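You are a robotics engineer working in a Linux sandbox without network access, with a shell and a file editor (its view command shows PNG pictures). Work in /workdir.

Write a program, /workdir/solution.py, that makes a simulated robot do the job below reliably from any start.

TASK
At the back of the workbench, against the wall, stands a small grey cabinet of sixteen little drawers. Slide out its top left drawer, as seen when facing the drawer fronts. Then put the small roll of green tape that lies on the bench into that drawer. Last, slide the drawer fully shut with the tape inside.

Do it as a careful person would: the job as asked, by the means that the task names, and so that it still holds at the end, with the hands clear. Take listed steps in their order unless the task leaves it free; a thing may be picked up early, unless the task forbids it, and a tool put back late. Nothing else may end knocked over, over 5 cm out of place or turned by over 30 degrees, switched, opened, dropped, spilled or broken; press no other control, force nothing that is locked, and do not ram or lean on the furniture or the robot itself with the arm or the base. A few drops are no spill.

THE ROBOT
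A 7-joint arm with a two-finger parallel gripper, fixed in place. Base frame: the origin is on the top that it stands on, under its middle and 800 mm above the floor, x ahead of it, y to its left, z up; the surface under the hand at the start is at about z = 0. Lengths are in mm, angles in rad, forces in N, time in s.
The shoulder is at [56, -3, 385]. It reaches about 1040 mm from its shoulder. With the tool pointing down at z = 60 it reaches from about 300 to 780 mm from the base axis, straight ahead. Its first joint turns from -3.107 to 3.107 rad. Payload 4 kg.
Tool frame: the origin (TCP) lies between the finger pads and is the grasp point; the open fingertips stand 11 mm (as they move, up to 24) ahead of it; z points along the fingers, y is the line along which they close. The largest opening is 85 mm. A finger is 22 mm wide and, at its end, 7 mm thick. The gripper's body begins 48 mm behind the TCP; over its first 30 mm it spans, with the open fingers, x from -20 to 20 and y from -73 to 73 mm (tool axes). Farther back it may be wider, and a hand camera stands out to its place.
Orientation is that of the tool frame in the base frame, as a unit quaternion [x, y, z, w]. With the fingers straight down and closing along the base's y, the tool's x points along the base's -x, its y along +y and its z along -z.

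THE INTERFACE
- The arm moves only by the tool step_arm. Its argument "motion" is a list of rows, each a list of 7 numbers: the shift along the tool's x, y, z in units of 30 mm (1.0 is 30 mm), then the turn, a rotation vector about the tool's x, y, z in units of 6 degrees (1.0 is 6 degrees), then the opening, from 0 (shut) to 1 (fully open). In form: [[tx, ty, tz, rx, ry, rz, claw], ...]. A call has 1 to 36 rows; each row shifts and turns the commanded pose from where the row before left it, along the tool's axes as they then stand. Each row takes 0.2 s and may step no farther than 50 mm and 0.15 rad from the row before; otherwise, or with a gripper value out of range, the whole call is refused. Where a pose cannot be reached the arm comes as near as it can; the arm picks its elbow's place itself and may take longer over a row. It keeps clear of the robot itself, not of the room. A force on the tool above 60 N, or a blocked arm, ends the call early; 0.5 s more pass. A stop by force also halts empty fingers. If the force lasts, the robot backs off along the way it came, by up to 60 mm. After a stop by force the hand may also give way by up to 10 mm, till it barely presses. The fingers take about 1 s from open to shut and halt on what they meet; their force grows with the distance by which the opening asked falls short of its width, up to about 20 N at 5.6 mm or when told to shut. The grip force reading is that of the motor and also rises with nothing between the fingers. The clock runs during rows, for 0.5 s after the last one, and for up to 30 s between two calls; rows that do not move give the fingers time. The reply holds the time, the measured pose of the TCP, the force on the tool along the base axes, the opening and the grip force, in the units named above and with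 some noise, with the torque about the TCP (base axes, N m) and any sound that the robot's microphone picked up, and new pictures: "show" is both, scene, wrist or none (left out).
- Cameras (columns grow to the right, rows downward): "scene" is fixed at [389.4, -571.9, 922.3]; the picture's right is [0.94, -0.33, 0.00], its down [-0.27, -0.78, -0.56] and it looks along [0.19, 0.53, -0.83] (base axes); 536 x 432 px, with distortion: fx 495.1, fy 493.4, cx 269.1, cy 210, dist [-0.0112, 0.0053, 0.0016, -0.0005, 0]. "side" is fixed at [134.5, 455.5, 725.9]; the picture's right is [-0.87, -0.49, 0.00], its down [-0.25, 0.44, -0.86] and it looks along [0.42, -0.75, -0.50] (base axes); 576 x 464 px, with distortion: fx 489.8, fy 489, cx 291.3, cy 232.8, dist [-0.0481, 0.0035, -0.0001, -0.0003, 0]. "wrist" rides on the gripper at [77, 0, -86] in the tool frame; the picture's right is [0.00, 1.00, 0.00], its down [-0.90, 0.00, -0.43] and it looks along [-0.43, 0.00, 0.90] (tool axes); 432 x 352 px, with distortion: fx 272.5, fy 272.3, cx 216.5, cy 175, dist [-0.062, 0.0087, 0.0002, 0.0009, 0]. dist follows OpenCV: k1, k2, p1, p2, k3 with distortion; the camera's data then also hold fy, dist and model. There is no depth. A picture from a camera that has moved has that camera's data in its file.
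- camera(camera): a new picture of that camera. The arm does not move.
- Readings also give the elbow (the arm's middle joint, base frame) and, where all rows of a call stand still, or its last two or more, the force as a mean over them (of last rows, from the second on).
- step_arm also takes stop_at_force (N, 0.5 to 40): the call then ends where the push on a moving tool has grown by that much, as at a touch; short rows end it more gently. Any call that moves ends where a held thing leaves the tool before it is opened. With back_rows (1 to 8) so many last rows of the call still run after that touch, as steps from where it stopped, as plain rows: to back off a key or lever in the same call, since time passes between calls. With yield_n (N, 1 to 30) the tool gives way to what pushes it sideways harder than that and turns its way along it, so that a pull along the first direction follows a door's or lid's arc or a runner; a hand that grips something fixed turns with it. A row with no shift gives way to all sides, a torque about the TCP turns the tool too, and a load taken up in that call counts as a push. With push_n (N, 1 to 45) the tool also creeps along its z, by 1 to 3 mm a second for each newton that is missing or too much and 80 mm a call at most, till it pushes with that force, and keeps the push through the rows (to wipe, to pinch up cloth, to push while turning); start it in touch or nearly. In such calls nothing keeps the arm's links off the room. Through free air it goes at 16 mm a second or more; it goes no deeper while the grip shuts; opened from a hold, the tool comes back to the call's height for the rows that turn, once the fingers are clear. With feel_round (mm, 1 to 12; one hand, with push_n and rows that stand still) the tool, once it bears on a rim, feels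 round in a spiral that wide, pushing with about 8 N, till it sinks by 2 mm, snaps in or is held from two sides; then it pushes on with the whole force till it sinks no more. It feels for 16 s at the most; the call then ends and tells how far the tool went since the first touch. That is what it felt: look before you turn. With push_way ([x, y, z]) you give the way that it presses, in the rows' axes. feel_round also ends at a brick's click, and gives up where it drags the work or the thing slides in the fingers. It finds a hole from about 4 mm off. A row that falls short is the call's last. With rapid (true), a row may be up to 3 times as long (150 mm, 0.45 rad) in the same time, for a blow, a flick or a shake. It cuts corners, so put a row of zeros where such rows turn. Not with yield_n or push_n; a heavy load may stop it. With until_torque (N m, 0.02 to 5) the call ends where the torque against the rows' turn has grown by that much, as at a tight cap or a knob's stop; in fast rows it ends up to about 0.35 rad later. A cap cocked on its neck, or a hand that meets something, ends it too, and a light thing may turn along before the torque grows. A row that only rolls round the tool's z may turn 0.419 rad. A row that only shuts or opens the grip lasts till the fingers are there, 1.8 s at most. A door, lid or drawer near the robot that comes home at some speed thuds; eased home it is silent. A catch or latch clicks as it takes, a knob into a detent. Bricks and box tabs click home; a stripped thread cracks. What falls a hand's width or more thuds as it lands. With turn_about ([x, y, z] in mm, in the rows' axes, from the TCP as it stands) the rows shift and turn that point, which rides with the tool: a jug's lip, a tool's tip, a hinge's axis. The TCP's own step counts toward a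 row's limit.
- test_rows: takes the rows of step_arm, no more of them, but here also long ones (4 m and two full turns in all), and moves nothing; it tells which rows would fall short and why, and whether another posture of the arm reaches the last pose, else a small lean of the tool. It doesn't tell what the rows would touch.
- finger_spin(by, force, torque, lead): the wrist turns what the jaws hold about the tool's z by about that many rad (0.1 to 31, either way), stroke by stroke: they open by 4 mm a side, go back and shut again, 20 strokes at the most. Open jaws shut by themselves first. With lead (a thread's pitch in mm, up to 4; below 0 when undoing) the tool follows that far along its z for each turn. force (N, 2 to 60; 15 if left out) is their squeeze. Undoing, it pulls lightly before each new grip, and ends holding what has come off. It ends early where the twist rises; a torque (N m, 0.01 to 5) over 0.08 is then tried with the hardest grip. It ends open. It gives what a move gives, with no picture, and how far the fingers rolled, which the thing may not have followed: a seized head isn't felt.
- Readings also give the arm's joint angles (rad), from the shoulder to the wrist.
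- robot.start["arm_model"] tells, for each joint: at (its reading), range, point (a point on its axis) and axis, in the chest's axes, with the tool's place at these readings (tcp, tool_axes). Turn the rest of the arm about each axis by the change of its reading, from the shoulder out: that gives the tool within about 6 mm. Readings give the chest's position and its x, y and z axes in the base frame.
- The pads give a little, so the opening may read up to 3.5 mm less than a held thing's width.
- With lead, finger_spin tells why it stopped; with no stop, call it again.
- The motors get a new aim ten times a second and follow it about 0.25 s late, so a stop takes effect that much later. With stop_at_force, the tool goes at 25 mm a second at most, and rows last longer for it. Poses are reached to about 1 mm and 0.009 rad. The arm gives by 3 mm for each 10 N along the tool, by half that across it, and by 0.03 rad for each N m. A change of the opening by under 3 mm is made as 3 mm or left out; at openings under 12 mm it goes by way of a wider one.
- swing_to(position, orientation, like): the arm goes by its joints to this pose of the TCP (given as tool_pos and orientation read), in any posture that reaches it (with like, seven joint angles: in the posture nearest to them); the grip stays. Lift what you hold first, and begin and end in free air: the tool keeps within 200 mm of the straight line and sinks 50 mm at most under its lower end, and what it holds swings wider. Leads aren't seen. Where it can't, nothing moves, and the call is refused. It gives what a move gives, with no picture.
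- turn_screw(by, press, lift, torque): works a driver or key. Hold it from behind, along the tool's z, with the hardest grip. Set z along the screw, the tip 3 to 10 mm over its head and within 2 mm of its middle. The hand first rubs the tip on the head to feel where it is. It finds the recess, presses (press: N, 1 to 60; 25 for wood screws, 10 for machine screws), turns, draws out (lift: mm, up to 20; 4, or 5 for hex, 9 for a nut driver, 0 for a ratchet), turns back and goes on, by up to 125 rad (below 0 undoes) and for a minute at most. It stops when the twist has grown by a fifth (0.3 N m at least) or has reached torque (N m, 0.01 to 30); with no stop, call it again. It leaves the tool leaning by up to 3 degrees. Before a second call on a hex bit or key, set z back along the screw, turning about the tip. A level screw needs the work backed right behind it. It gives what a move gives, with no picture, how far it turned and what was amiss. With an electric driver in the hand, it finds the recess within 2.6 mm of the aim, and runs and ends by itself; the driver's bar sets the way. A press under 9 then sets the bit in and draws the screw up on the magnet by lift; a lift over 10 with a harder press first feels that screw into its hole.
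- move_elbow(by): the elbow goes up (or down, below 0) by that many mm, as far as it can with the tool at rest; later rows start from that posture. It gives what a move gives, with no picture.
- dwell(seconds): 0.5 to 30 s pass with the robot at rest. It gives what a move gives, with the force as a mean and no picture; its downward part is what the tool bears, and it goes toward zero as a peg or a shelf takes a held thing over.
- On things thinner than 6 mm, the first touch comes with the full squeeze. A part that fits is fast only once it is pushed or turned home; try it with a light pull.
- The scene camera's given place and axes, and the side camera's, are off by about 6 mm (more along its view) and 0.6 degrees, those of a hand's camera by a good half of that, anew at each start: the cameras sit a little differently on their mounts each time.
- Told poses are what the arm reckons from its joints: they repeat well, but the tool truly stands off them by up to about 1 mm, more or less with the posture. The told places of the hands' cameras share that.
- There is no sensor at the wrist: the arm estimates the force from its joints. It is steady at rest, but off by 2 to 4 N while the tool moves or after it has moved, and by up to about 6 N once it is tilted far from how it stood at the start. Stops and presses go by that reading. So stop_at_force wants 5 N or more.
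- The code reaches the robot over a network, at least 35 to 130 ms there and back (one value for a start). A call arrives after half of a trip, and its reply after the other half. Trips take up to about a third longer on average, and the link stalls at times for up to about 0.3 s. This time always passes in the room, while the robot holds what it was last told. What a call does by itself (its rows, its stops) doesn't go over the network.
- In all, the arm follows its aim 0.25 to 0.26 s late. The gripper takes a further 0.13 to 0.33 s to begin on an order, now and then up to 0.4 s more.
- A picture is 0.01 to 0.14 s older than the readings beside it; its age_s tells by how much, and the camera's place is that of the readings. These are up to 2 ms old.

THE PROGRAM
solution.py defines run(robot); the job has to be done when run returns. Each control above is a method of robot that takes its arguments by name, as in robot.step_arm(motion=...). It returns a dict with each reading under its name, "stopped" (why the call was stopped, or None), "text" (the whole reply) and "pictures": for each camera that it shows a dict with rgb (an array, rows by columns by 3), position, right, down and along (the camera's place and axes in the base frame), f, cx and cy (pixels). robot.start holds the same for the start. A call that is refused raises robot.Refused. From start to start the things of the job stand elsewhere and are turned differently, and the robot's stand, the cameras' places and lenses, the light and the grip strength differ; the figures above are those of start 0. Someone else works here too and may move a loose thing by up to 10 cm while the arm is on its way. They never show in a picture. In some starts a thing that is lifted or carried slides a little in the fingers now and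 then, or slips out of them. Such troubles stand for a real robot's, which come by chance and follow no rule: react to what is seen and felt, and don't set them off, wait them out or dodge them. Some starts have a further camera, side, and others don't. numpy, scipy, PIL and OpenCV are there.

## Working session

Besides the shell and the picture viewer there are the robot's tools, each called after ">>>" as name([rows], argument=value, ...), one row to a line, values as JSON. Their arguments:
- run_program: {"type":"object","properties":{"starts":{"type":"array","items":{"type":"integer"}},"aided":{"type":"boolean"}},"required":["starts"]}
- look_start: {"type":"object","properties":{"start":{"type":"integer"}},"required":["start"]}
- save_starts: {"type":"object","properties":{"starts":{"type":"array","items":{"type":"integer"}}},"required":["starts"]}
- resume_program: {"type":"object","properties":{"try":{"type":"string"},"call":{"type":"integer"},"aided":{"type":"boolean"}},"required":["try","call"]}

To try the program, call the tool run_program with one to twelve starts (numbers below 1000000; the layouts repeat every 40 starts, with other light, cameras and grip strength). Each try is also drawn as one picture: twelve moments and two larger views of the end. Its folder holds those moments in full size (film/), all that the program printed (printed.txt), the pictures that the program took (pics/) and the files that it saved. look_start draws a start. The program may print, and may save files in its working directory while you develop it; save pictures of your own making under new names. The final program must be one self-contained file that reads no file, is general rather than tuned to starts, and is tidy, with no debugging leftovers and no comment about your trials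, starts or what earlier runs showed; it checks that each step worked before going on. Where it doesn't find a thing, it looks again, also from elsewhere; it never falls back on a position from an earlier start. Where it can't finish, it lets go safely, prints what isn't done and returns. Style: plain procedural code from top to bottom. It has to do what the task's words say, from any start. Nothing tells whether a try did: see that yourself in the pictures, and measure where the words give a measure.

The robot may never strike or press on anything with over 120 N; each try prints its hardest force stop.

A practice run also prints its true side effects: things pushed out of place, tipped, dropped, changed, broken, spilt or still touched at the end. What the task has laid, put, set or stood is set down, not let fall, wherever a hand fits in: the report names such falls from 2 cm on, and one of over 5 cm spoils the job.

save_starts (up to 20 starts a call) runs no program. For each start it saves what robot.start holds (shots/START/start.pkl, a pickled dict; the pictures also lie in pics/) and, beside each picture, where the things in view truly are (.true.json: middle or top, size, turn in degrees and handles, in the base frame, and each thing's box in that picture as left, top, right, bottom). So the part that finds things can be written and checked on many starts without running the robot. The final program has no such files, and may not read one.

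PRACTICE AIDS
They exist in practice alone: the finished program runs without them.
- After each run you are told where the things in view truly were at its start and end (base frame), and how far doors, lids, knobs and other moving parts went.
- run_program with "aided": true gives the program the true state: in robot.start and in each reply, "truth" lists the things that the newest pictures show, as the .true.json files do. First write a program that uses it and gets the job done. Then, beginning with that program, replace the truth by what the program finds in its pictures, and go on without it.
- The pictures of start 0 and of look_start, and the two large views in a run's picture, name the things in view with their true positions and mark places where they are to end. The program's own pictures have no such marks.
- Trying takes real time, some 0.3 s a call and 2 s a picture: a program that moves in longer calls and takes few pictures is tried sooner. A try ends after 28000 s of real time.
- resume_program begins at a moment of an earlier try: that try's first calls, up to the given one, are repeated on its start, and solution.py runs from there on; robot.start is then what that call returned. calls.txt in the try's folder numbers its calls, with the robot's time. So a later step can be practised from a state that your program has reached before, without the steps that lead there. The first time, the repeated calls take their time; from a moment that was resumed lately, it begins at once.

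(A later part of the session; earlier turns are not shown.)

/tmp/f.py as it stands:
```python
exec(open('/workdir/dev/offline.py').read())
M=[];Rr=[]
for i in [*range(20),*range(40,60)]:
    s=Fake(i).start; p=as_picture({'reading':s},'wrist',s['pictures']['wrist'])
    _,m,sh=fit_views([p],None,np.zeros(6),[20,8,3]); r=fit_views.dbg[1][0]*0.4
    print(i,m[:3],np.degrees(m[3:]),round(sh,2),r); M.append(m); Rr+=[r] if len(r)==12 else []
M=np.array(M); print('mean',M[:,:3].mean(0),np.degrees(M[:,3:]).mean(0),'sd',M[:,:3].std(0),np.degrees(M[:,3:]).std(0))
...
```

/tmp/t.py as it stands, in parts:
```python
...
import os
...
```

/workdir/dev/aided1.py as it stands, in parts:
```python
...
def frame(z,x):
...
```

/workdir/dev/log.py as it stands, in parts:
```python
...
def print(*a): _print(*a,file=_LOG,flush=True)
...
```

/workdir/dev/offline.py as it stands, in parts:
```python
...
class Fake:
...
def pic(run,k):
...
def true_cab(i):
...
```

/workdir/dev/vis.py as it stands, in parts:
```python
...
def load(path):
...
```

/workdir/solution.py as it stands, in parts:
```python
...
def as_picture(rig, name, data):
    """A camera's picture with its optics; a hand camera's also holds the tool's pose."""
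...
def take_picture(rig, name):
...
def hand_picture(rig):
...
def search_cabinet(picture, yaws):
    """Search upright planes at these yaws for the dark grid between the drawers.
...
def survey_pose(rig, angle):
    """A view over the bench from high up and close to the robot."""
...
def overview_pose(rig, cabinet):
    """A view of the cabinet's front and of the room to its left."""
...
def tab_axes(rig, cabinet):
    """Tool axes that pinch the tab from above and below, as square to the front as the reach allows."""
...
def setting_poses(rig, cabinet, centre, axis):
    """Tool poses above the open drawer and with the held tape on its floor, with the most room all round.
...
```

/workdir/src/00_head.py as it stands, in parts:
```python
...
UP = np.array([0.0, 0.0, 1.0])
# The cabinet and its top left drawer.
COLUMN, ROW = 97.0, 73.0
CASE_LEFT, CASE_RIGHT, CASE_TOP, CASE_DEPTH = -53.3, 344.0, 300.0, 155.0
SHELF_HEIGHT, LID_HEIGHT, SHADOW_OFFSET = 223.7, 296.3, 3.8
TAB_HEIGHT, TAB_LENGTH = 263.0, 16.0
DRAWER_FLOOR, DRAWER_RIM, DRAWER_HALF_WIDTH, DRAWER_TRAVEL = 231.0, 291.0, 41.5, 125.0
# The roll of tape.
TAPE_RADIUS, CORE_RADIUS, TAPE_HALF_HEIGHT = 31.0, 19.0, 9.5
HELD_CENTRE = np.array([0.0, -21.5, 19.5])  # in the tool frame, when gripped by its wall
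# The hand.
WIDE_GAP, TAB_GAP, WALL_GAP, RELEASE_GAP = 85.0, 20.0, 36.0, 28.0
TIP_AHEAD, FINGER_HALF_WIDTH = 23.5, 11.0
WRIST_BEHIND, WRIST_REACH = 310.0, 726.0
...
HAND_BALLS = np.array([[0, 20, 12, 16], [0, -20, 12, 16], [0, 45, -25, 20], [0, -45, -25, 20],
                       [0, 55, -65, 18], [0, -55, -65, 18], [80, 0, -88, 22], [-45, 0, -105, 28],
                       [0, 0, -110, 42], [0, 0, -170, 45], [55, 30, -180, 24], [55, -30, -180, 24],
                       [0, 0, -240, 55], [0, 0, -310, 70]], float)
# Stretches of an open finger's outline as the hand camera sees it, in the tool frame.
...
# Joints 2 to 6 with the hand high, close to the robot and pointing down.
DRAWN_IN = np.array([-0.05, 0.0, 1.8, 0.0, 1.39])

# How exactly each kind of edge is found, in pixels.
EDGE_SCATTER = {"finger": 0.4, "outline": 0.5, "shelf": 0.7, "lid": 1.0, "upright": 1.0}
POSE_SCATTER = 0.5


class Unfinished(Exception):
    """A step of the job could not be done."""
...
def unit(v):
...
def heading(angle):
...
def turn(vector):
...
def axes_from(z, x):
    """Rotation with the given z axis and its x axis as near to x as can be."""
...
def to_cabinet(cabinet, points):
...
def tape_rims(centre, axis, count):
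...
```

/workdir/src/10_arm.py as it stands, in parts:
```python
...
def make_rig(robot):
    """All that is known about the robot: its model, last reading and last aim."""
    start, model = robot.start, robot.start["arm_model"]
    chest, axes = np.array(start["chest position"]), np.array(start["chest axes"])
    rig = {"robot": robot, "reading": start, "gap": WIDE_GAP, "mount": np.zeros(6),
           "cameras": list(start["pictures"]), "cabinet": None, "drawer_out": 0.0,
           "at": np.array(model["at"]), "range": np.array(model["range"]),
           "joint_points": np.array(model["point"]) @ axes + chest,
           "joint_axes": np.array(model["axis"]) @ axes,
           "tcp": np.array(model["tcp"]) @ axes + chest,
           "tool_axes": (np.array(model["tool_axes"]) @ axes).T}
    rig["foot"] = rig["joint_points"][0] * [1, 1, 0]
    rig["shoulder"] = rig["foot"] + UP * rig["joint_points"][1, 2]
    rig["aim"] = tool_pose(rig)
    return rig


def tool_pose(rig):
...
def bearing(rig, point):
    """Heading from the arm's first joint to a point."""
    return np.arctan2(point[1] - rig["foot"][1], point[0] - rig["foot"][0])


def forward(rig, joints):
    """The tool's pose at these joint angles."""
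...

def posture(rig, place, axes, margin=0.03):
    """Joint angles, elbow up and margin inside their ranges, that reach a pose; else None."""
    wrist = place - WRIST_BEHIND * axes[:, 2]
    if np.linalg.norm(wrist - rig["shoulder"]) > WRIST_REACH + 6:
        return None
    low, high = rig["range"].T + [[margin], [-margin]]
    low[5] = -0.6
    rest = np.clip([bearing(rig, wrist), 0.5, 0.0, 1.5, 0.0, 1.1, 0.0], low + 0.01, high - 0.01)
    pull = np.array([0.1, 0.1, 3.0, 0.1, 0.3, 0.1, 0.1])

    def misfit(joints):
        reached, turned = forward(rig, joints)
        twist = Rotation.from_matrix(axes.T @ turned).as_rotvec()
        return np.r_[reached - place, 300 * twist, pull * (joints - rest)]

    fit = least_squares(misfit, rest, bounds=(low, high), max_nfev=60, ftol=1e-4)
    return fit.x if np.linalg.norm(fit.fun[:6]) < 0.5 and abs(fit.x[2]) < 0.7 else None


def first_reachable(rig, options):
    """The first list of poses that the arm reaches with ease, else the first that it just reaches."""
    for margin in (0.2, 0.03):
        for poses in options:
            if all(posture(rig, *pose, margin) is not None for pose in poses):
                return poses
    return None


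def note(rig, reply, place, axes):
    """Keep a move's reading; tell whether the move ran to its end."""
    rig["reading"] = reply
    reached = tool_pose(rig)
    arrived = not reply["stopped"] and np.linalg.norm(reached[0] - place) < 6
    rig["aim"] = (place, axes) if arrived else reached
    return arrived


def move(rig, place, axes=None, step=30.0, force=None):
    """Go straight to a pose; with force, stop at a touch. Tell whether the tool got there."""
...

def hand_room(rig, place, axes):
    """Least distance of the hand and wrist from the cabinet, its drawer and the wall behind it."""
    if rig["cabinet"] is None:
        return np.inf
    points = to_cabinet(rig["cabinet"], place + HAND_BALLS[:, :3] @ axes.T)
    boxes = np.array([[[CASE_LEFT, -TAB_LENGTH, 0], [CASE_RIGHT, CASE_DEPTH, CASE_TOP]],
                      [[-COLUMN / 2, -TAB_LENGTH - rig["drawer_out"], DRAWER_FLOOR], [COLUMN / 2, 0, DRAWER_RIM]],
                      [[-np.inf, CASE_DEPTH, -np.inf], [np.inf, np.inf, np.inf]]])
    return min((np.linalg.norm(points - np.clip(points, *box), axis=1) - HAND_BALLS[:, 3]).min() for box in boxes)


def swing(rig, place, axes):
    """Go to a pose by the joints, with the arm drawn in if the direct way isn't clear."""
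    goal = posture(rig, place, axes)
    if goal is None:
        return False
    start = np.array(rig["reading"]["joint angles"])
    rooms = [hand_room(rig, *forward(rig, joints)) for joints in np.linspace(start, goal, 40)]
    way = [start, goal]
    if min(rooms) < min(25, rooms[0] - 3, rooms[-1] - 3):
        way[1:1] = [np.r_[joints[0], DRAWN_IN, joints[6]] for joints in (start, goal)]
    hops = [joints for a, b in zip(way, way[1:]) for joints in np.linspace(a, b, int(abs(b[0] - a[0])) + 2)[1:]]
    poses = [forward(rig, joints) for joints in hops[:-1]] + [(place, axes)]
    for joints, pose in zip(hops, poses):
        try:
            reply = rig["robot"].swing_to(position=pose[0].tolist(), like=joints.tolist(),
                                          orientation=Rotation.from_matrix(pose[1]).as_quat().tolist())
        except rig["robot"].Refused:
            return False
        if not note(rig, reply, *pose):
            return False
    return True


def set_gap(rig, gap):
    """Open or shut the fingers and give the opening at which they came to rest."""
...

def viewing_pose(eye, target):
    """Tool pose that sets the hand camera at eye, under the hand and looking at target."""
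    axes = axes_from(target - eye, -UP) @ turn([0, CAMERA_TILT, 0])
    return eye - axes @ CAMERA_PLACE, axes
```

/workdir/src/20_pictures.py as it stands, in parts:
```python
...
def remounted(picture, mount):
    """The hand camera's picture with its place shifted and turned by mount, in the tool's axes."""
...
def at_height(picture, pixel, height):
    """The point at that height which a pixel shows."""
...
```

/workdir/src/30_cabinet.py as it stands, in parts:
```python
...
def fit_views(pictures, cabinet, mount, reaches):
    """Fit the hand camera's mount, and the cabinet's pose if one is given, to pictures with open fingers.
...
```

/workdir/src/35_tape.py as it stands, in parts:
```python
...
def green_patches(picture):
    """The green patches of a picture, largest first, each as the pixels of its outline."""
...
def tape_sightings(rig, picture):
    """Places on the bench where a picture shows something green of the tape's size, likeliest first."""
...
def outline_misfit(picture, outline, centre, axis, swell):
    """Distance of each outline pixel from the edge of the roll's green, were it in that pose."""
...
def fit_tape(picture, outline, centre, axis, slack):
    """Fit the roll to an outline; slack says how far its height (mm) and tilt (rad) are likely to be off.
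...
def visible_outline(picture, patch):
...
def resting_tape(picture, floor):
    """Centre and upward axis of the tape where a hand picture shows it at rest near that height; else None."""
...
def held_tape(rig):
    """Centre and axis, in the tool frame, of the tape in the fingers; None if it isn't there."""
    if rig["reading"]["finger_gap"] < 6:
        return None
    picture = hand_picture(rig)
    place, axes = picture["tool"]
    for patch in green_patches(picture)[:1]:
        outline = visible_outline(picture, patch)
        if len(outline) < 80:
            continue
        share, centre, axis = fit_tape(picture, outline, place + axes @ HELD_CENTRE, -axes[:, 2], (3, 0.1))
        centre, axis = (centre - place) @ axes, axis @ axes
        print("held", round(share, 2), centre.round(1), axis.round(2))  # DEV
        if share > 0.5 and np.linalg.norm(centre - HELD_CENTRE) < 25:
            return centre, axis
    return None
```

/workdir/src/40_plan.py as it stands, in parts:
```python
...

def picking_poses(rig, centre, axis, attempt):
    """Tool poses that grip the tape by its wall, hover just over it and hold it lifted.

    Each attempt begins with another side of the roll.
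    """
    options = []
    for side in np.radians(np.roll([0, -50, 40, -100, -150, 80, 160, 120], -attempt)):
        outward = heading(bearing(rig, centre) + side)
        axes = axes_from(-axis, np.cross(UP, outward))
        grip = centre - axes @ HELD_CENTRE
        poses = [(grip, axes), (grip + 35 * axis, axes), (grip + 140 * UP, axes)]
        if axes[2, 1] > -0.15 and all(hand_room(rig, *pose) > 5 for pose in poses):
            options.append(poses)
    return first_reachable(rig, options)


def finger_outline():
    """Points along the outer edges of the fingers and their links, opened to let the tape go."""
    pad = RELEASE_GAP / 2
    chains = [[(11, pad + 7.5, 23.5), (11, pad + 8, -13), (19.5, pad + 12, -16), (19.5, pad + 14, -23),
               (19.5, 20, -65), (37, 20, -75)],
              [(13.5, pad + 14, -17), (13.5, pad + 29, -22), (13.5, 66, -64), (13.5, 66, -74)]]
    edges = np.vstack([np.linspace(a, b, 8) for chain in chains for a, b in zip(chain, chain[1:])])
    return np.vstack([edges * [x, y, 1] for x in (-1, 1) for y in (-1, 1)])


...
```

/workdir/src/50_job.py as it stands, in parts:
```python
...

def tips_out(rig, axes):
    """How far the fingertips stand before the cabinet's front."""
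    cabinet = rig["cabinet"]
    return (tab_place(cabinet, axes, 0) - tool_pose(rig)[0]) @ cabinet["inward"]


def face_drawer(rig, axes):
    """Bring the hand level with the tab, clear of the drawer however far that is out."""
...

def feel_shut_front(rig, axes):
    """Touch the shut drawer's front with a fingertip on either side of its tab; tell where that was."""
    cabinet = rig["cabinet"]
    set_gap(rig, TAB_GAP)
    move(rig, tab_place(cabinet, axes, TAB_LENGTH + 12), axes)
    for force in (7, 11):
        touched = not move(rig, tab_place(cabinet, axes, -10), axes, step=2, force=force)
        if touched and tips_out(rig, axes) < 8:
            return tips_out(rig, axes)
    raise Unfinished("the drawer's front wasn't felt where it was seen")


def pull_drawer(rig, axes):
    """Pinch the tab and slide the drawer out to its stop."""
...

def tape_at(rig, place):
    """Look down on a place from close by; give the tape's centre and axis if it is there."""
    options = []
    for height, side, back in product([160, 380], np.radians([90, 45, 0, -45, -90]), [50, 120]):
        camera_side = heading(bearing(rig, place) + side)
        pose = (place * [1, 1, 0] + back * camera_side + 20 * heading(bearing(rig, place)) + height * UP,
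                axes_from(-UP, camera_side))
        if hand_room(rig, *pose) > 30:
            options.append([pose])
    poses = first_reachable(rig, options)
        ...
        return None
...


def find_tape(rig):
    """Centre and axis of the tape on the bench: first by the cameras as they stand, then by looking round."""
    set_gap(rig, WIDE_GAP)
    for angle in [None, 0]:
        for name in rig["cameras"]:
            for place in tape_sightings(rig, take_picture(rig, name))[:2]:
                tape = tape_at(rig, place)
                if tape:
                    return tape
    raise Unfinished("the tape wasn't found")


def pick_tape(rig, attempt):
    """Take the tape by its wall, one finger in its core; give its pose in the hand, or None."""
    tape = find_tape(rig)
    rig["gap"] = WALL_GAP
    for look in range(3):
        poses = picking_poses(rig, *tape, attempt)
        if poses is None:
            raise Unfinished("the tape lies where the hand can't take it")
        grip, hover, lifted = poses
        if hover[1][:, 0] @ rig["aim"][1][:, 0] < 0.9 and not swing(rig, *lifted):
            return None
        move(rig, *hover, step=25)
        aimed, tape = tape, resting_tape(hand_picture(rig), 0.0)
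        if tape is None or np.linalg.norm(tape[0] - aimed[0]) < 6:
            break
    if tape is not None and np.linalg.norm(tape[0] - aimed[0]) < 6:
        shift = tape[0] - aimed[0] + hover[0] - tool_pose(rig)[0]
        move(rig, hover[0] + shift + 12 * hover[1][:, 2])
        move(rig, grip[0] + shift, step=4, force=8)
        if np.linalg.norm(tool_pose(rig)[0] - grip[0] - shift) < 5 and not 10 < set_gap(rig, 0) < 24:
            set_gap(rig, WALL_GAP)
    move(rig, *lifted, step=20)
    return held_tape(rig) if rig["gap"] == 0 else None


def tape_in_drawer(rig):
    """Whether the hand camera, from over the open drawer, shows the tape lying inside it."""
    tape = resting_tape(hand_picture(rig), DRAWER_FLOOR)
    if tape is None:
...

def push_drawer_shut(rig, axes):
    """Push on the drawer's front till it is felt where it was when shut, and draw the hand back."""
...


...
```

```bash
cd /workdir && python3 - <<'E'
s=open('src/00_head.py').read()
a=s.index('FINGER_EDGES ='); b=s.index('# Joints 2')
s=s[:a]+'''FINGER_EDGES = [((10.5, 44.9, 8.5), (10.5, 48.9, 8.5)), ((11.0, 49.8, 4.0), (11.0, 49.8, 7.0)),
                ((7.0, 43.4, 11.3), (0.0, 43.4, 11.3)), ((0.0, 43.4, 11.3), (-6.0, 43.4, 11.3)),
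                ((-11.0, 43.4, 5.0), (-11.0, 43.4, -8.0)), ((-11.0, 43.4, -10.0), (-11.0, 43.4, -22.0))]
'''+s[b:]
open('src/00_head.py','w').write(s)
E
sed -i 's/M.append(m)/M.append(m); Rr+=[r] if len(r)==12 else []/' /tmp/f.py; echo "print(np.median(Rr,0))" >> /tmp/f.py; python3 /tmp/f.py | tail -2; python3 /tmp/t.py | tail -6
cat > /tmp/tq.py <<'E'
exec(open('/workdir/dev/offline.py').read())
M=pickle.load(open('/tmp/M.pkl','rb'))
for run,m in M.items():
    i=int(run.split('start')[1])
    for k in (6,7) if i not in (6,7,14,15) else (6,):
        p=remounted(pic(run,k),m); ps=green_patches(p); o=visible_outline(p,ps[0])
        sh,c,a=fit_tape(p,o,at_height(p,cv2.minEnclosingCircle(ps[0])[0],9.5),UP,(.1,.002))
        def f(x):
            global TAPE_RADIUS,CORE_RADIUS
            TAPE_RADIUS,CORE_RADIUS=x[2],x[3]
            return outline_misfit(p,o,np.r_[x[:2],9.5],UP,-0.4)
        r=least_squares(f,np.r_[c[:2],31,19],loss='cauchy'); print(i,k,r.x[2:],np.mean(abs(r.fun)<1.5).round(2),end=' | ')
        TAPE_RADIUS,CORE_RADIUS=31,19
    print()
E
python3 /tmp/tq.py
```

```text
mean [ 0.5  -0.31  0.08] [-0.02 -0.07  0.01] sd [2.48 1.9  3.74] [0.14 0.05 0.16]
[ 0.06 -0.02 -0.52  0.46  0.05  0.    0.04 -0.02 -0.22  0.19 -0.31  0.18]
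[[-1.21 -0.27 -0.02 -0.32]
 [-0.49  0.7   0.08 -0.42]
 [-0.03  0.24  0.15 -0.34]]
[[1.41 0.53 0.09 0.2 ]
 [0.91 0.46 0.2  0.21]
 [1.05 0.51 0.37 0.23]]
6 6 [30.64 21.06] 1.0 | 
8 6 [30.72 20.9 ] 0.99 | 8 7 [31.25 20.88] 1.0 | 
11 6 [31.16 20.7 ] 1.0 | 11 7 [31.24 20.81] 1.0 | 
1 6 [31.01 20.82] 0.99 | 1 7 [31.29 20.91] 0.92 | 
4 6 [31.04 20.67] 1.0 | 4 7 [31.26 20.78] 0.93 | 
5 6 [31.02 20.73] 1.0 | 5 7 [31.31 20.82] 0.98 | 
7 6 [30.81 20.82] 1.0 | 
9 6 [31.15 20.75] 1.0 | 9 7 [31.14 20.82] 0.94 | 
14 6 [30.91 20.86] 1.0 | 
15 6 [31.09 20.7 ] 0.99 | 
18 6 [31.28 20.66] 1.0 | 18 7 [31.32 20.64] 0.96 | 
```

```bash
cd /workdir && sed -i 's/= 31.0, 19.0, 9.5/= 31.0, 20.7, 9.5/; s/(11.0, 49.8, 4.0), (11.0, 49.8, 7.0)/(11.0, 50.0, 4.0), (11.0, 50.0, 7.0)/; s/-11.0, 43.4/-11.0, 43.3/g' src/00_head.py && python3 /tmp/f.py | tail -2; cat > /tmp/sc.py <<'E'
exec(open('/workdir/dev/offline.py').read())
R='004_start6 004_start8 004_start11 005_start1 005_start4 005_start5 005_start7 005_start9 005_start14 005_start15 005_start18'.split()
M=pickle.load(open('/tmp/M.pkl','rb')); PP={r:[pic(r,k) for k in (2,3)] for r in R}
for COLUMN,ROW,CASE_RIGHT in [(97,73,344),(97.3,73,345.3),(97.5,73,346),(97,72.6,344.3),(97.3,72.8,345.3)]:
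    A=[]
    for r in R:
        tc=true_cab(int(r.split('start')[1])); c,m,sh=fit_views(PP[r],tc,M[r],[6,3])
        A.append(np.r_[to_cabinet(tc,c['origin']),np.degrees(c['yaw']-tc['yaw']),np.median(abs(np.concatenate(fit_views.dbg[1]))),m[:3],np.degrees(m[3:])])
    print(COLUMN,ROW,CASE_RIGHT,np.mean(A,0),np.std(A,0)[:4])
E
python3 /tmp/sc.py
```

```text
mean [ 0.39 -0.33  0.05] [-0.02 -0.03  0.  ] sd [2.48 1.93 3.76] [0.14 0.05 0.16]
[ 0.09  0.01 -0.09  0.07  0.05  0.01  0.01  0.   -0.06  0.03 -0.1   0.03]
97 73 344 [-0.47  0.68  0.08 -0.43  0.34  0.23 -0.75  0.03  0.04 -0.05  0.16] [0.89 0.45 0.18 0.22]
97.3 73 345.3 [-0.58  0.99  0.01 -0.31  0.32  0.28 -0.76  0.08  0.04 -0.08  0.14] [0.86 0.44 0.19 0.19]
97.5 73 346 [-0.68  1.24 -0.04 -0.26  0.32  0.31 -0.76  0.1   0.05 -0.1   0.14] [0.84 0.44 0.19 0.2 ]
97 72.6 344.3 [-0.24  0.05  0.13 -0.35  0.27  0.27 -0.64  0.08  0.08 -0.08  0.18] [0.91 0.4  0.19 0.19]
97.3 72.8 345.3 [-0.49  0.73  0.03 -0.29  0.3   0.3  -0.7   0.1   0.07 -0.1   0.16] [0.85 0.43 0.2  0.19]
```

```bash
cd /workdir && sed -i 's/for COLUMN,ROW,CASE_RIGHT in .*/for COLUMN,ROW,CASE_RIGHT in [(97.5,72.5,346),(97.7,72.4,346.5),(97.5,72.3,346)]:/' /tmp/sc.py && python3 /tmp/sc.py
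python3 - <<'E'
s=open('/workdir/src/00_head.py').read()
s=s.replace('COLUMN, ROW = 97.0, 73.0','COLUMN, ROW = 97.5, 72.5').replace('-53.3, 344.0','-53.3, 346.0')
s=s.replace('85.0, 20.0, 36.0, 28.0','85.0, 20.0, 32.0, 28.0')
s=s.replace('''# Joints 2 to 6 with the hand high, close to the robot and pointing down.
DRAWN_IN = np.array([-0.05, 0.0, 1.8, 0.0, 1.39])
''','''
# The arm. Its plate and the pole on that are boxes in the base frame.
STAND_BOXES = np.array([[[-98, -133, 70], [128, 208, 102]], [[-85, 145, 100], [-35, 195, 1200]]], float)
POLE_BEARING, POLE_BERTH = 2.2, 0.5
JOINT_EASE = np.array([0.2, 0.2, 0.2, 0.08, 0.2, 0.2, 0.2])
DRAWN_IN = np.array([-0.05, 0.0, 1.8, 0.0, 1.39])  # joints 2 to 6 with the hand high and close to the robot
''')
s=s.replace('''# How exactly each kind of edge is found, in pixels.
''','''# How exactly each kind of edge is found, in pixels, and how exactly the hand's place is known.
''')
open('/workdir/src/00_head.py','w').write(s)

s=open('/workdir/src/10_arm.py').read()
s=s.replace('''    """Heading from the arm's first joint to a point."""
    return np.arctan2(point[1] - rig["foot"][1], point[0] - rig["foot"][0])
''','''    """Heading from the arm's first joint to a point, counted so as not to pass the pole."""
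    angle = np.arctan2(point[1] - rig["foot"][1], point[0] - rig["foot"][0])
    return angle if angle < POLE_BEARING else angle - 2 * np.pi
''')
a=s.index('def posture'); b=s.index('def note')
s=s[:a]+'''def posture(rig, place, axes, margin=0.03):
    """Joint angles, elbow up and margin inside their ranges, that reach a pose; else None."""
    wrist = place - WRIST_BEHIND * axes[:, 2]
    if np.linalg.norm(wrist - rig["shoulder"]) > WRIST_REACH + 6:
        return None
    low, high = rig["range"][:, 0] + margin, rig["range"][:, 1] - margin
    low[5], high[0] = -0.6, POLE_BEARING - POLE_BERTH
    rest = np.clip([bearing(rig, wrist), 0.5, 0.0, 1.5, 0.0, 1.1, 0.0], low + 0.01, high - 0.01)
    pull = np.array([0.1, 0.1, 3.0, 0.1, 0.3, 0.1, 0.1])

    def misfit(joints):
        reached, turned = forward(rig, joints)
        twist = Rotation.from_matrix(axes.T @ turned).as_rotvec()
        return np.r_[reached - place, 300 * twist, pull * (joints - rest)]

    fit = least_squares(misfit, rest, bounds=(low, high), max_nfev=60, ftol=1e-4)
    return fit.x if np.linalg.norm(fit.fun[:6]) < 0.5 and abs(fit.x[2]) < 0.7 else None


def first_reachable(rig, options):
    """The first list of poses that the arm reaches with ease, else the first that it just reaches."""
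    for margin in (JOINT_EASE, 0.03):
        for poses in options:
            if all(posture(rig, *pose, margin) is not None for pose in poses):
                return poses
    return None


'''+s[b:]
a=s.index('def hand_room'); b=s.index('def swing')
s=s[:a]+'''def box_distance(points, boxes):
    return np.min([np.linalg.norm(points - np.clip(points, *box), axis=1) for box in boxes], 0)


def hand_room(rig, place, axes):
    """Least distance of the hand and wrist from the robot's stand, the cabinet, its drawer and the wall."""
    points = place + HAND_BALLS[:, :3] @ axes.T
    distance = box_distance(points, STAND_BOXES)
    if rig["cabinet"] is not None:
        case = [[CASE_LEFT, -TAB_LENGTH, 0], [CASE_RIGHT, CASE_DEPTH, CASE_TOP]]
        drawer = [[-COLUMN / 2, -TAB_LENGTH - rig["drawer_out"], DRAWER_FLOOR], [COLUMN / 2, 0, DRAWER_RIM]]
        wall = [[-np.inf, CASE_DEPTH, -np.inf], [np.inf, np.inf, np.inf]]
        distance = np.minimum(distance, box_distance(to_cabinet(rig["cabinet"], points), [case, drawer, wall]))
    return (distance - HAND_BALLS[:, 3]).min()


'''+s[b:]
s=s.replace('''    rooms = [hand_room(rig, *forward(rig, joints)) for joints in np.linspace(start, goal, 40)]
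    way = [start, goal]
    if min(rooms) < min(25, rooms[0] - 3, rooms[-1] - 3):
''','''    direct = [forward(rig, joints) for joints in np.linspace(start, goal, 40)]
    rooms, heights = [hand_room(rig, *pose) for pose in direct], [pose[0][2] for pose in direct]
    way = [start, goal]
    if min(rooms) < min(25, rooms[0] - 3, rooms[-1] - 3) or min(heights) < min(heights[0], heights[-1], 250) - 25:
''')
s=s.replace('"cabinet": None, "drawer_out": 0.0,','"cabinet": None, "drawer_out": 0.0, "picked_at": None,')
open('/workdir/src/10_arm.py','w').write(s)

s=open('/workdir/src/40_plan.py').read()
a=s.index('def picking_poses'); b=s.index('def finger_outline')
s=s[:a]+'''def looking_down_poses(rig, place):
    """Tool poses from which the hand camera shows a place on the bench, the closest first."""
    options = []
    outward = bearing(rig, place)
    for height, back, side in product([160, 380], [50, 120, 220], np.radians([90, 45, 0, -45, -90, 150, -150])):
        pose = (place * [1, 1, 0] + back * heading(outward + side) + 20 * heading(outward) + height * UP,
                axes_from(-UP, heading(outward + side)))
        if hand_room(rig, *pose) > 25:
            options.append([pose])
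    return options


def picking_poses(rig, centre, axis, attempt):
    """Tool poses that grip the tape by its wall, hover just over it and hold it lifted.

    Each attempt begins with another side of the roll. Where there is no room for an upright
    hand it leans away from the roll's middle, so that the roll tips up off the bench as it is gripped.
    """
    options = []
    sides = np.roll([0, -50, 40, -100, -25, 20, -150, 80, 160, 120], -attempt)
    tips = np.array([[x, y, TIP_AHEAD] for x in (-11, 11) for y in (-WALL_GAP / 2 - 7, WALL_GAP / 2 + 7)])
    for lean, side in product(np.radians([0, 7, 14, 20]), np.radians(sides)):
        square = axes_from(-axis, np.cross(UP, heading(bearing(rig, centre) + side)))
        axes = square @ turn([lean, 0, 0])
        grip = centre - HELD_CENTRE[1] * square[:, 1] - HELD_CENTRE[2] * axes[:, 2]
        grip = grip + axis * max(0, 2 - (grip + tips @ axes.T)[:, 2].min()) / axis[2]
        poses = [(grip, axes), (grip + 35 * axis, axes), (grip + 140 * unit(UP - axis - axes[:, 2]), axes)]
        if square[2, 1] > -0.15 and all(hand_room(rig, *pose) > 5 for pose in poses):
            options.append(poses)
    return first_reachable(rig, options)


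'''+s[b:]
open('/workdir/src/40_plan.py','w').write(s)
E
cat > /tmp/map.py <<'E'
exec(open('/workdir/dev/offline.py').read())
i=int(sys.argv[1]); rig=make_rig(Fake(i)); rig['cabinet']=true_cab(i); rig['drawer_out']=125
xs=range(-260,300,30)
print('    ',' '.join('%4d'%x for x in xs))
for y in range(300,-300,-30):
    row=[]
    for x in xs:
        if -98<x<128 and -133<y<208: row.append('   #'); continue
        c=np.array([x,y,9.5]); p=picking_poses(rig,c,UP,0)
        v=first_reachable(rig,looking_down_poses(rig,c)) if p else 1
        row.append('   .' if p is None else '%3d'%round(np.degrees(np.arccos(min(1,-p[0][1][2,2]))))+(' ' if v else '?'))
    print('%4d'%y,' '.join(row),flush=True)
E
time timeout 550 python3 /tmp/map.py 14
```

```text
97.5 72.5 346 [-0.4   0.42  0.03 -0.21  0.28  0.36 -0.6   0.15  0.11 -0.13  0.18] [0.88 0.44 0.2  0.19]
97.7 72.4 346.5 [-0.45  0.49 -0.01 -0.16  0.32  0.4  -0.58  0.18  0.12 -0.15  0.18] [0.87 0.48 0.19 0.2 ]
97.5 72.3 346 [-0.29  0.12  0.05 -0.18  0.32  0.38 -0.56  0.17  0.13 -0.15  0.18] [0.9  0.43 0.19 0.19]
     -260 -230 -200 -170 -140 -110  -80  -50  -20   10   40   70  100  130  160  190  220  250  280
 300  20   14    7    0    0    0    0    0    0    0    0    0    0    0    0    0    0    0    0 
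 270  20   14    7    7    0    0    0    0    0    0    0    0    0    0    0    0    0    0    0 
 240  20   14   14    7    7   14   20   20   20   20   20   14   14   14    0    0    0    0    0 
 210  20   20   14   20    7     .    .    .    .    .    .    .    .    .   7    0    0    0    0 
 180  20   20   20     .  14     .    #    #    #    #    #    #    #    .  14    7    7    0    0 
 150  20   20   14   20     .    .    #    #    #    #    #    #    #    .  14   14    7    7    0 
 120  20   20   14   14   20     .    #    #    #    #    #    #    #    .  20   14   14    7    0 
  90   7   20   20   20   14     .    #    #    #    #    #    #    #    .  20   20   14    7    7 
  60   0    0    7   20   20     .    #    #    #    #    #    #    #    .  20   20   14   14    7 
  30   0    0    0   14   14     .    #    #    #    #    #    #    #    .    .  20   20   14    7 
   0   0    0    0    7   14     .    #    #    #    #    #    #    #    .    .  20   20   14    7 
 -30   0    0    0    7   14     .    #    #    #    #    #    #    #    .    .  20   20   14    7 
 -60   0    0    0    7    7     .    #    #    #    #    #    #    #    .  20   20   14   14    7 
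 -90   0    0    0    0    7     .    #    #    #    #    #    #    #    .  20   20   14    7    7 
-120   0    0    0    0    7     .    #    #    #    #    #    #    #    .  20   14   14    7    0 
-150   0    0    0    0    0     .    .    .    .    .    .    .    .    .  14   14    7    7    0 
-180   0    0    0    0    0    0    7    7   14   14   14   14   14   14    7    7    7    0    0 
-210   0    0    0    0    0    0    0    7    7    7    7    7    7    7    7    0    0    0    0 
-240   0    0    0    0    0    0    0    0    0    0    7    7    7    0    0    0    0    0    0 
-270   0    0    0    0    0    0    0    0    0    0    0    0    0    0    0    0    0    0    0 
real	1m35.012s
user	1m33.357s
sys	0m0.084s
```

```bash
cd /workdir && python3 - <<'E'
s=open('src/50_job.py').read()
head=s[:s.index('def tips_out')]
mid=s[s.index('def tips_out'):s.index('def tape_at')]
push=s[s.index('def push_drawer_shut'):s.index('def run')]
loc='''def inspect_cabinet(rig, cabinet):
    """Look at a sighted cabinet from in front; tell whether its sixteen drawers are there."""
    for _ in range(3):
        rig["cabinet"] = cabinet
        pose = overview_pose(rig, cabinet)
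        if pose is None or not swing(rig, *pose):
            break
        picture = take_picture(rig, "wrist")
        yaws = cabinet["yaw"] + np.radians(np.arange(-15, 16, 1.5))
        score, cabinet = search_cabinet(remounted(picture, rig["mount"]), yaws)
        if score < LIKELY_MATCH:
            break
        if np.linalg.norm(cabinet["origin"] - rig["cabinet"]["origin"]) < COLUMN / 2:
            cabinet, mount, share = fit_views([picture], cabinet, rig["mount"], [12, 6, 3])
            print("overview", round(score, 2), round(share, 2), cabinet["origin"], np.degrees(cabinet["yaw"]))  # DEV
            if share > 0.8:
                rig.update(cabinet=cabinet, mount=mount, overview=picture)
                return True
    rig["cabinet"] = None
    return False


def find_cabinet(rig):
    """Look round with the hand camera, beginning where the scene camera points."""
    place = rig["aim"][0]
    move(rig, rig["foot"] + 290 * heading(bearing(rig, place)) + max(place[2], 440) * UP)
    scene = as_picture(rig, "scene", rig["robot"].start["pictures"]["scene"])
    ahead = bearing(rig, at_height(scene, scene["lens"][:2, 2], CASE_TOP / 2))
    for off in np.radians([0, -35, 35, -70, 70, -105, 105, -140, 140, 180]):
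        pose = survey_pose(rig, ahead + off)
        if hand_room(rig, *pose) < 25 or not swing(rig, *pose):
            continue
        picture = take_picture(rig, "wrist")
        rig["mount"] = fit_views([picture], None, np.zeros(6), [25, 8, 3])[1]
        score, cabinet = search_cabinet(remounted(picture, rig["mount"]), np.radians(np.arange(-180, 180, 2.5)))
        print("survey", round(score, 2), cabinet and cabinet["origin"], rig["mount"][:3])  # DEV
        if score > LIKELY_MATCH and inspect_cabinet(rig, cabinet):
            return
    raise Unfinished("the cabinet wasn't found")


'''
mid=mid.replace('''def feel_shut_front(rig, axes):
    """Touch the shut drawer's front with a fingertip on either side of its tab; tell where that was."""
    cabinet = rig["cabinet"]
    set_gap(rig, TAB_GAP)
''','''def measure_front(rig, axes):
    """Fix the cabinet's place by a close look, then by touching the shut drawer on either side of its tab."""
    face_drawer(rig, axes)
    pictures = [rig["overview"], take_picture(rig, "wrist")]
    cabinet, mount, share = fit_views(pictures, rig["cabinet"], rig["mount"], [10, 5, 3])
    print("close", round(share, 2), cabinet["origin"], np.degrees(cabinet["yaw"]), mount[:3], np.degrees(mount[3:]))  # DEV
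    if share > 0.7:
        rig.update(cabinet=cabinet, mount=mount)
    cabinet = rig["cabinet"]
    set_gap(rig, TAB_GAP)
''').replace('''            return tips_out(rig, axes)
    raise''','''            print("front felt at", round(tips_out(rig, axes), 2))  # DEV
            cabinet["origin"] -= tips_out(rig, axes) * cabinet["inward"]
            return
    raise''')
tape='''def find_tape(rig):
    """Centre and axis of the tape on the bench: first by the cameras as they stand, then by looking round."""
    set_gap(rig, WIDE_GAP)
    toward = bearing(rig, rig["cabinet"]["origin"])
    lookouts = [None]
    for angle in toward + np.radians([0, -55, 55, -110, 110, -165, 165]):
        lookouts.append((rig["foot"] + 290 * heading(angle) + 420 * UP, axes_from(-UP, heading(angle + 2))))
    lookouts.append(overview_pose(rig, rig["cabinet"]))
    for lookout in lookouts:
        if lookout and (hand_room(rig, *lookout) < 25 or not swing(rig, *lookout)):
            continue
        for name in rig["cameras"]:
            for place in tape_sightings(rig, take_picture(rig, name))[:2]:
                poses = first_reachable(rig, looking_down_poses(rig, place))
                tape = poses and swing(rig, *poses[0]) and resting_tape(hand_picture(rig), 0.0)
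                if tape:
                    return tape
    raise Unfinished("the tape wasn't found")


def hover_over_tape(rig, tape, attempt):
    """Bring the fingers over the tape and follow it if it has moved; give the place to grip it, or None."""
    rig["gap"] = WALL_GAP
    for _ in range(5):
        poses = tape and picking_poses(rig, *tape, attempt)
        if not poses:
            break
        grip, hover, lifted = poses
        if hover[1][:, 0] @ rig["aim"][1][:, 0] < 0.9 and not (rise(rig) and swing(rig, *lifted)):
            break
        if not (move(rig, *hover, step=25) or move(rig, *hover, step=5, force=10)):
            break
        aimed, tape = tape, resting_tape(hand_picture(rig), 0.0)
        if tape and np.linalg.norm(tape[0] - aimed[0]) < 5 and tape[1] @ aimed[1] > 0.99:
            rig["picked_at"] = poses
            return grip[0] + tape[0] - aimed[0] + hover[0] - tool_pose(rig)[0]
    return None


def pick_tape(rig, attempt):
    """Take the tape by its wall, one finger in its core; give its pose in the hand, or None."""
    place = hover_over_tape(rig, find_tape(rig), attempt)
    if place is None:
        rise(rig)
        return None
    grip, hover, lifted = rig["picked_at"]
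    move(rig, place + 0.65 * (hover[0] - grip[0]))
    move(rig, place, step=4, force=8)
    if np.linalg.norm(tool_pose(rig)[0] - place) < 5 and not 10 < set_gap(rig, 0) < 24:
        set_gap(rig, WALL_GAP)
    move(rig, *lifted, step=20)
    return held_tape(rig)


def put_back(rig):
    """If the fingers still hold what they picked up, set it down where it lay."""
    if not (rig["picked_at"] and holding(rig)):
        return
    grip, hover, lifted = rig["picked_at"]
    if swing(rig, *lifted):
        move(rig, *hover, step=20)
        move(rig, *grip, step=3, force=8)
        set_gap(rig, WALL_GAP)
        move(rig, *lifted, step=20)


def tape_in_drawer(rig):
    """Whether the hand camera, from over the open drawer, shows the tape lying inside it."""
    tape = resting_tape(hand_picture(rig), DRAWER_FLOOR)
    if tape is None:
        return False
    x, y, z = to_cabinet(rig["cabinet"], tape_rims(*tape, 24)).T
    return abs(x).max() < DRAWER_HALF_WIDTH + 8 and y.min() > -DRAWER_TRAVEL - 8 and z.max() < DRAWER_RIM


def set_tape_down(rig, held):
    """Carry the tape over the drawer and set it on the drawer's floor; tell whether it lies there."""
    cabinet = rig["cabinet"]
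    poses = setting_poses(rig, cabinet, *held)
    if poses is None:
        return False
    high, low = poses
    before = high[0] - 150 * cabinet["inward"]
    if not (swing(rig, before, high[1]) and holding(rig)):
        return False
    if not (move(rig, *high, step=25) or move(rig, *high, step=5, force=10)):
        move(rig, before)
        return False
    for force in (7, 9, 11):
        seen, held = held, held_tape(rig)
        if held is None:
            break
        if np.linalg.norm(held[0] - seen[0]) > 1.5 or held[1] @ seen[1] < 0.998:
            high, low = setting_poses(rig, cabinet, *held) or poses
            move(rig, *high)
        if move(rig, low[0] + 8 * UP, low[1], step=5, force=force):
            move(rig, low[0] - 6 * UP, low[1], step=2, force=force)
        print("down", (tool_pose(rig)[0] - low[0]).round(1), np.array(rig["dbg"][:5]), rig["dbg"][5])  # DEV
        if tool_pose(rig)[0][2] < low[0][2] + 10:
            set_gap(rig, RELEASE_GAP)
        move(rig, *high, step=10)
    inside = False
    if not holding(rig):
        set_gap(rig, WIDE_GAP)
        inside = tape_in_drawer(rig) or (move(rig, high[0] + 25 * (UP - cabinet["inward"])) and tape_in_drawer(rig))
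    move(rig, before, high[1])
    return inside


def put_tape_in(rig):
    """Fetch the tape and set it in the drawer, afresh if it is missed or lost on the way."""
    for attempt in range(6):
        held = pick_tape(rig, attempt)
        if held and set_tape_down(rig, held):
            return
        put_back(rig)
        if holding(rig):
            break
    raise Unfinished("the tape couldn't be taken up and brought into the drawer")


'''
run='''def let_go(rig):
    """Put back what is held, open the fingers and draw the hand back."""
    try:
        put_back(rig)
        if not holding(rig):
            set_gap(rig, max(rig["gap"], TAB_GAP))
        place, axes = rig["aim"]
        move(rig, place - 30 * axes[:, 2], step=5, force=15)
    except rig["robot"].Refused as refusal:
        print("The hand couldn't be drawn back:", refusal)


def run(robot):
    rig = make_rig(robot)
    to_do = ["slide the top left drawer out", "put the tape into it", "slide it shut"]
    try:
        find_cabinet(rig)
        axes = tab_axes(rig, rig["cabinet"])
        measure_front(rig, axes)
        pull_drawer(rig, axes)
        to_do.pop(0)
        put_tape_in(rig)
        to_do.pop(0)
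        push_drawer_shut(rig, axes)
        print("Done: the tape lies in the top left drawer, and the drawer is shut.")
    except (Unfinished, robot.Refused) as trouble:
        let_go(rig)
        print(f"Not done: {', '.join(to_do)} ({trouble}).")
'''
open('src/50_job.py','w').write(head+loc+mid+tape+push+run)
s=open('src/10_arm.py').read()
s=s.replace('''def viewing_pose''','''def holding(rig):
    """Whether the fingers are shut on something as thick as the tape's wall."""
    return rig["gap"] == 0 and rig["reading"]["finger_gap"] > 7


def rise(rig):
    """Draw a low hand back along its fingers, up over the things on the bench."""
    place, axes = rig["aim"]
    return place[2] > 140 or move(rig, place - (160 - place[2]) * axes[:, 2])


def viewing_pose''')
open('src/10_arm.py','w').write(s)
s=open('src/35_tape.py').read()
s=s.replace('''    if rig["reading"]["finger_gap"] < 6:
        return None''','''    if not holding(rig):
        return None''')
open('src/35_tape.py','w').write(s)
s=open('src/00_head.py').read()
s=s.replace('POSE_SCATTER = 0.5\n','POSE_SCATTER = 0.5\nLIKELY_MATCH = 0.4  # least score of a grid that is taken for the cabinet\n')
open('src/00_head.py','w').write(s)
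E
cat > dev/survey.py <<'E'

def inspect_cabinet(rig,c): return False
E
cat src/*.py dev/survey.py dev/log.py > solution.py; python3 -c "import ast;ast.parse(open('/workdir/solution.py').read())"
```

```text
(no output)
```

>>> run_program(starts=[46,11,9], aided=true)

```text
start 46: the program ran to its end; ended at 100 s after 26 calls; force stops 0; side effects: none; picture: runs/007_start46/film.png
truly, at the start (base frame, mm): top left small parts cabinet drawer middle [224.0, 514.0, 248.0], slid to 0.0 (shut 0.0, open 125.0); insulating tape middle [-169.0, -74.0, 10.0], turned 47.0 degrees; M8 nut middle [-135.0, 396.0, 59.0], turned 86.0 degrees; second left small parts cabinet drawer middle [224.0, 514.0, 175.0], slid to 0.0 (shut 0.0, open 125.0); M8 nut middle [-185.0, 414.0, 59.0], turned 95.0 degrees; M8 nut middle [-125.0, 540.0, 59.0], turned 86.0 degrees; bare short strap middle [-70.0, 462.0, 32.0], turned 93.0 degrees; empty oil can middle [40.0, 510.0, 93.0], turned 90.0 degrees; M8 nut middle [-194.0, 510.0, 59.0], turned 95.0 degrees; top second small parts cabinet drawer middle [321.0, 514.0, 248.0], slid to 0.0 (shut 0.0, open 125.0); two-nut long strap middle [-130.0, 468.0, 32.0], turned 86.0 degrees; scuffed angle middle [-55.0, 249.0, 25.0], turned 93.0 degrees; wire brush middle [130.0, 290.0, 20.0], turned 87.0 degrees; third left small parts cabinet drawer middle [224.0, 514.0, 102.0], slid to 0.0 (shut 0.0, open 125.0); two-nut short strap middle [-189.0, 462.0, 32.0], turned 95.0 degrees; short strap of the bolted bracket middle [-219.0, 241.0, 26.0], turned 94.0 degrees
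truly, at the end (base frame, mm): top left small parts cabinet drawer middle [224.0, 514.0, 248.0], slid to 0.0 (shut 0.0, open 125.0); insulating tape middle [-169.0, -74.0, 10.0], turned 47.0 degrees
truly, parts that move: top left small parts cabinet drawer slides from 0 (shut) to 125 (open) mm: 0 at the start, 0 to 0 on the way, 0 at the end; second left small parts cabinet drawer slides from 0 (shut) to 125 (open) mm: 0 at the start, 0 to 0 on the way, 0 at the end; top second small parts cabinet drawer slides from 0 (shut) to 125 (open) mm: 0 at the start, 0 to 0 on the way, 0 at the end; third left small parts cabinet drawer slides from 0 (shut) to 125 (open) mm: 0 at the start, 0 to 0 on the way, 0 at the end; top third small parts cabinet drawer slides from 0 (shut) to 125 (open) mm: 0 at the start, 0 to 0 on the way, 0 at the end; second second small parts cabinet drawer slides from 0 (shut) to 125 (open) mm: 0 at the start, 0 to 0 on the way, 0 at the end; second third small parts cabinet drawer slides from 0 (shut) to 125 (open) mm: 0 at the start, 0 to 0 on the way, 0 at the end; top right small parts cabinet drawer slides from 0 (shut) to 125 (open) mm: 0 at the start, 0 to 0 on the way, 0 at the end
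Not done: slide the top left drawer out, put the tape into it, slide it shut (the cabinet wasn't found).

start 11: the program ran to its end; ended at 82 s after 29 calls; force stops 0; side effects: none; picture: runs/007_start11/film.png
truly, at the start (base frame, mm): top left small parts cabinet drawer middle [946.0, -220.0, 248.0], slid to 0.0 (shut 0.0, open 125.0); insulating tape middle [286.0, -262.0, 10.0], turned 21.0 degrees; short strap of the nutless bracket middle [299.0, 45.0, 26.0], turned 39.0 degrees; long strap of the nutless bracket middle [298.0, 55.0, 32.0], turned 39.0 degrees; nutless bracket middle [302.0, 54.0, 32.0], turned 39.0 degrees; short strap of the three-nut bracket middle [150.0, 190.0, 26.0], turned 53.0 degrees; three-nut bracket middle [151.0, 199.0, 32.0], turned 53.0 degrees; long strap of the three-nut bracket middle [147.0, 200.0, 32.0], turned 53.0 degrees; M8 nut middle [157.0, 245.0, 26.0], turned 53.0 degrees; long strap of the bolted bracket middle [438.0, -89.0, 32.0], turned 49.0 degrees; short strap of the bolted bracket middle [440.0, -99.0, 26.0], turned 49.0 degrees; bolted bracket middle [442.0, -90.0, 32.0], turned 49.0 degrees
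truly, at the end (base frame, mm): top left small parts cabinet drawer middle [946.0, -220.0, 248.0], slid to 0.0 (shut 0.0, open 125.0); insulating tape middle [286.0, -262.0, 10.0], turned 21.0 degrees
truly, parts that move: top left small parts cabinet drawer slides from 0 (shut) to 125 (open) mm: 0 at the start, 0 to 0 on the way, 0 at the end
Not done: slide the top left drawer out, put the tape into it, slide it shut (the cabinet wasn't found).

start 9: the program ran to its end; ended at 85 s after 27 calls; force stops 0; side effects: none; picture: runs/007_start9/film.png
truly, at the start (base frame, mm): top left small parts cabinet drawer middle [78.0, 805.0, 248.0], slid to 0.0 (shut 0.0, open 125.0); insulating tape middle [277.0, 255.0, 10.0], turned 7.0 degrees; top left small parts cabinet drawer inside top [77.0, 806.0, 231.0], turned 45.0 degrees; M8 nut middle [8.0, 257.0, 57.0], turned 139.0 degrees; M8 nut middle [-100.0, 351.0, 57.0], turned 139.0 degrees; M8 nut middle [-93.0, 467.0, 59.0], turned 131.0 degrees
truly, at the end (base frame, mm): top left small parts cabinet drawer middle [78.0, 805.0, 248.0], slid to 0.0 (shut 0.0, open 125.0); insulating tape middle [277.0, 255.0, 10.0], turned 7.0 degrees; top left small parts cabinet drawer inside top [77.0, 806.0, 231.0], turned 45.0 degrees
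truly, parts that move: top left small parts cabinet drawer slides from 0 (shut) to 125 (open) mm: 0 at the start, 0 to 0 on the way, 0 at the end
Not done: slide the top left drawer out, put the tape into it, slide it shut (the cabinet wasn't found).
```

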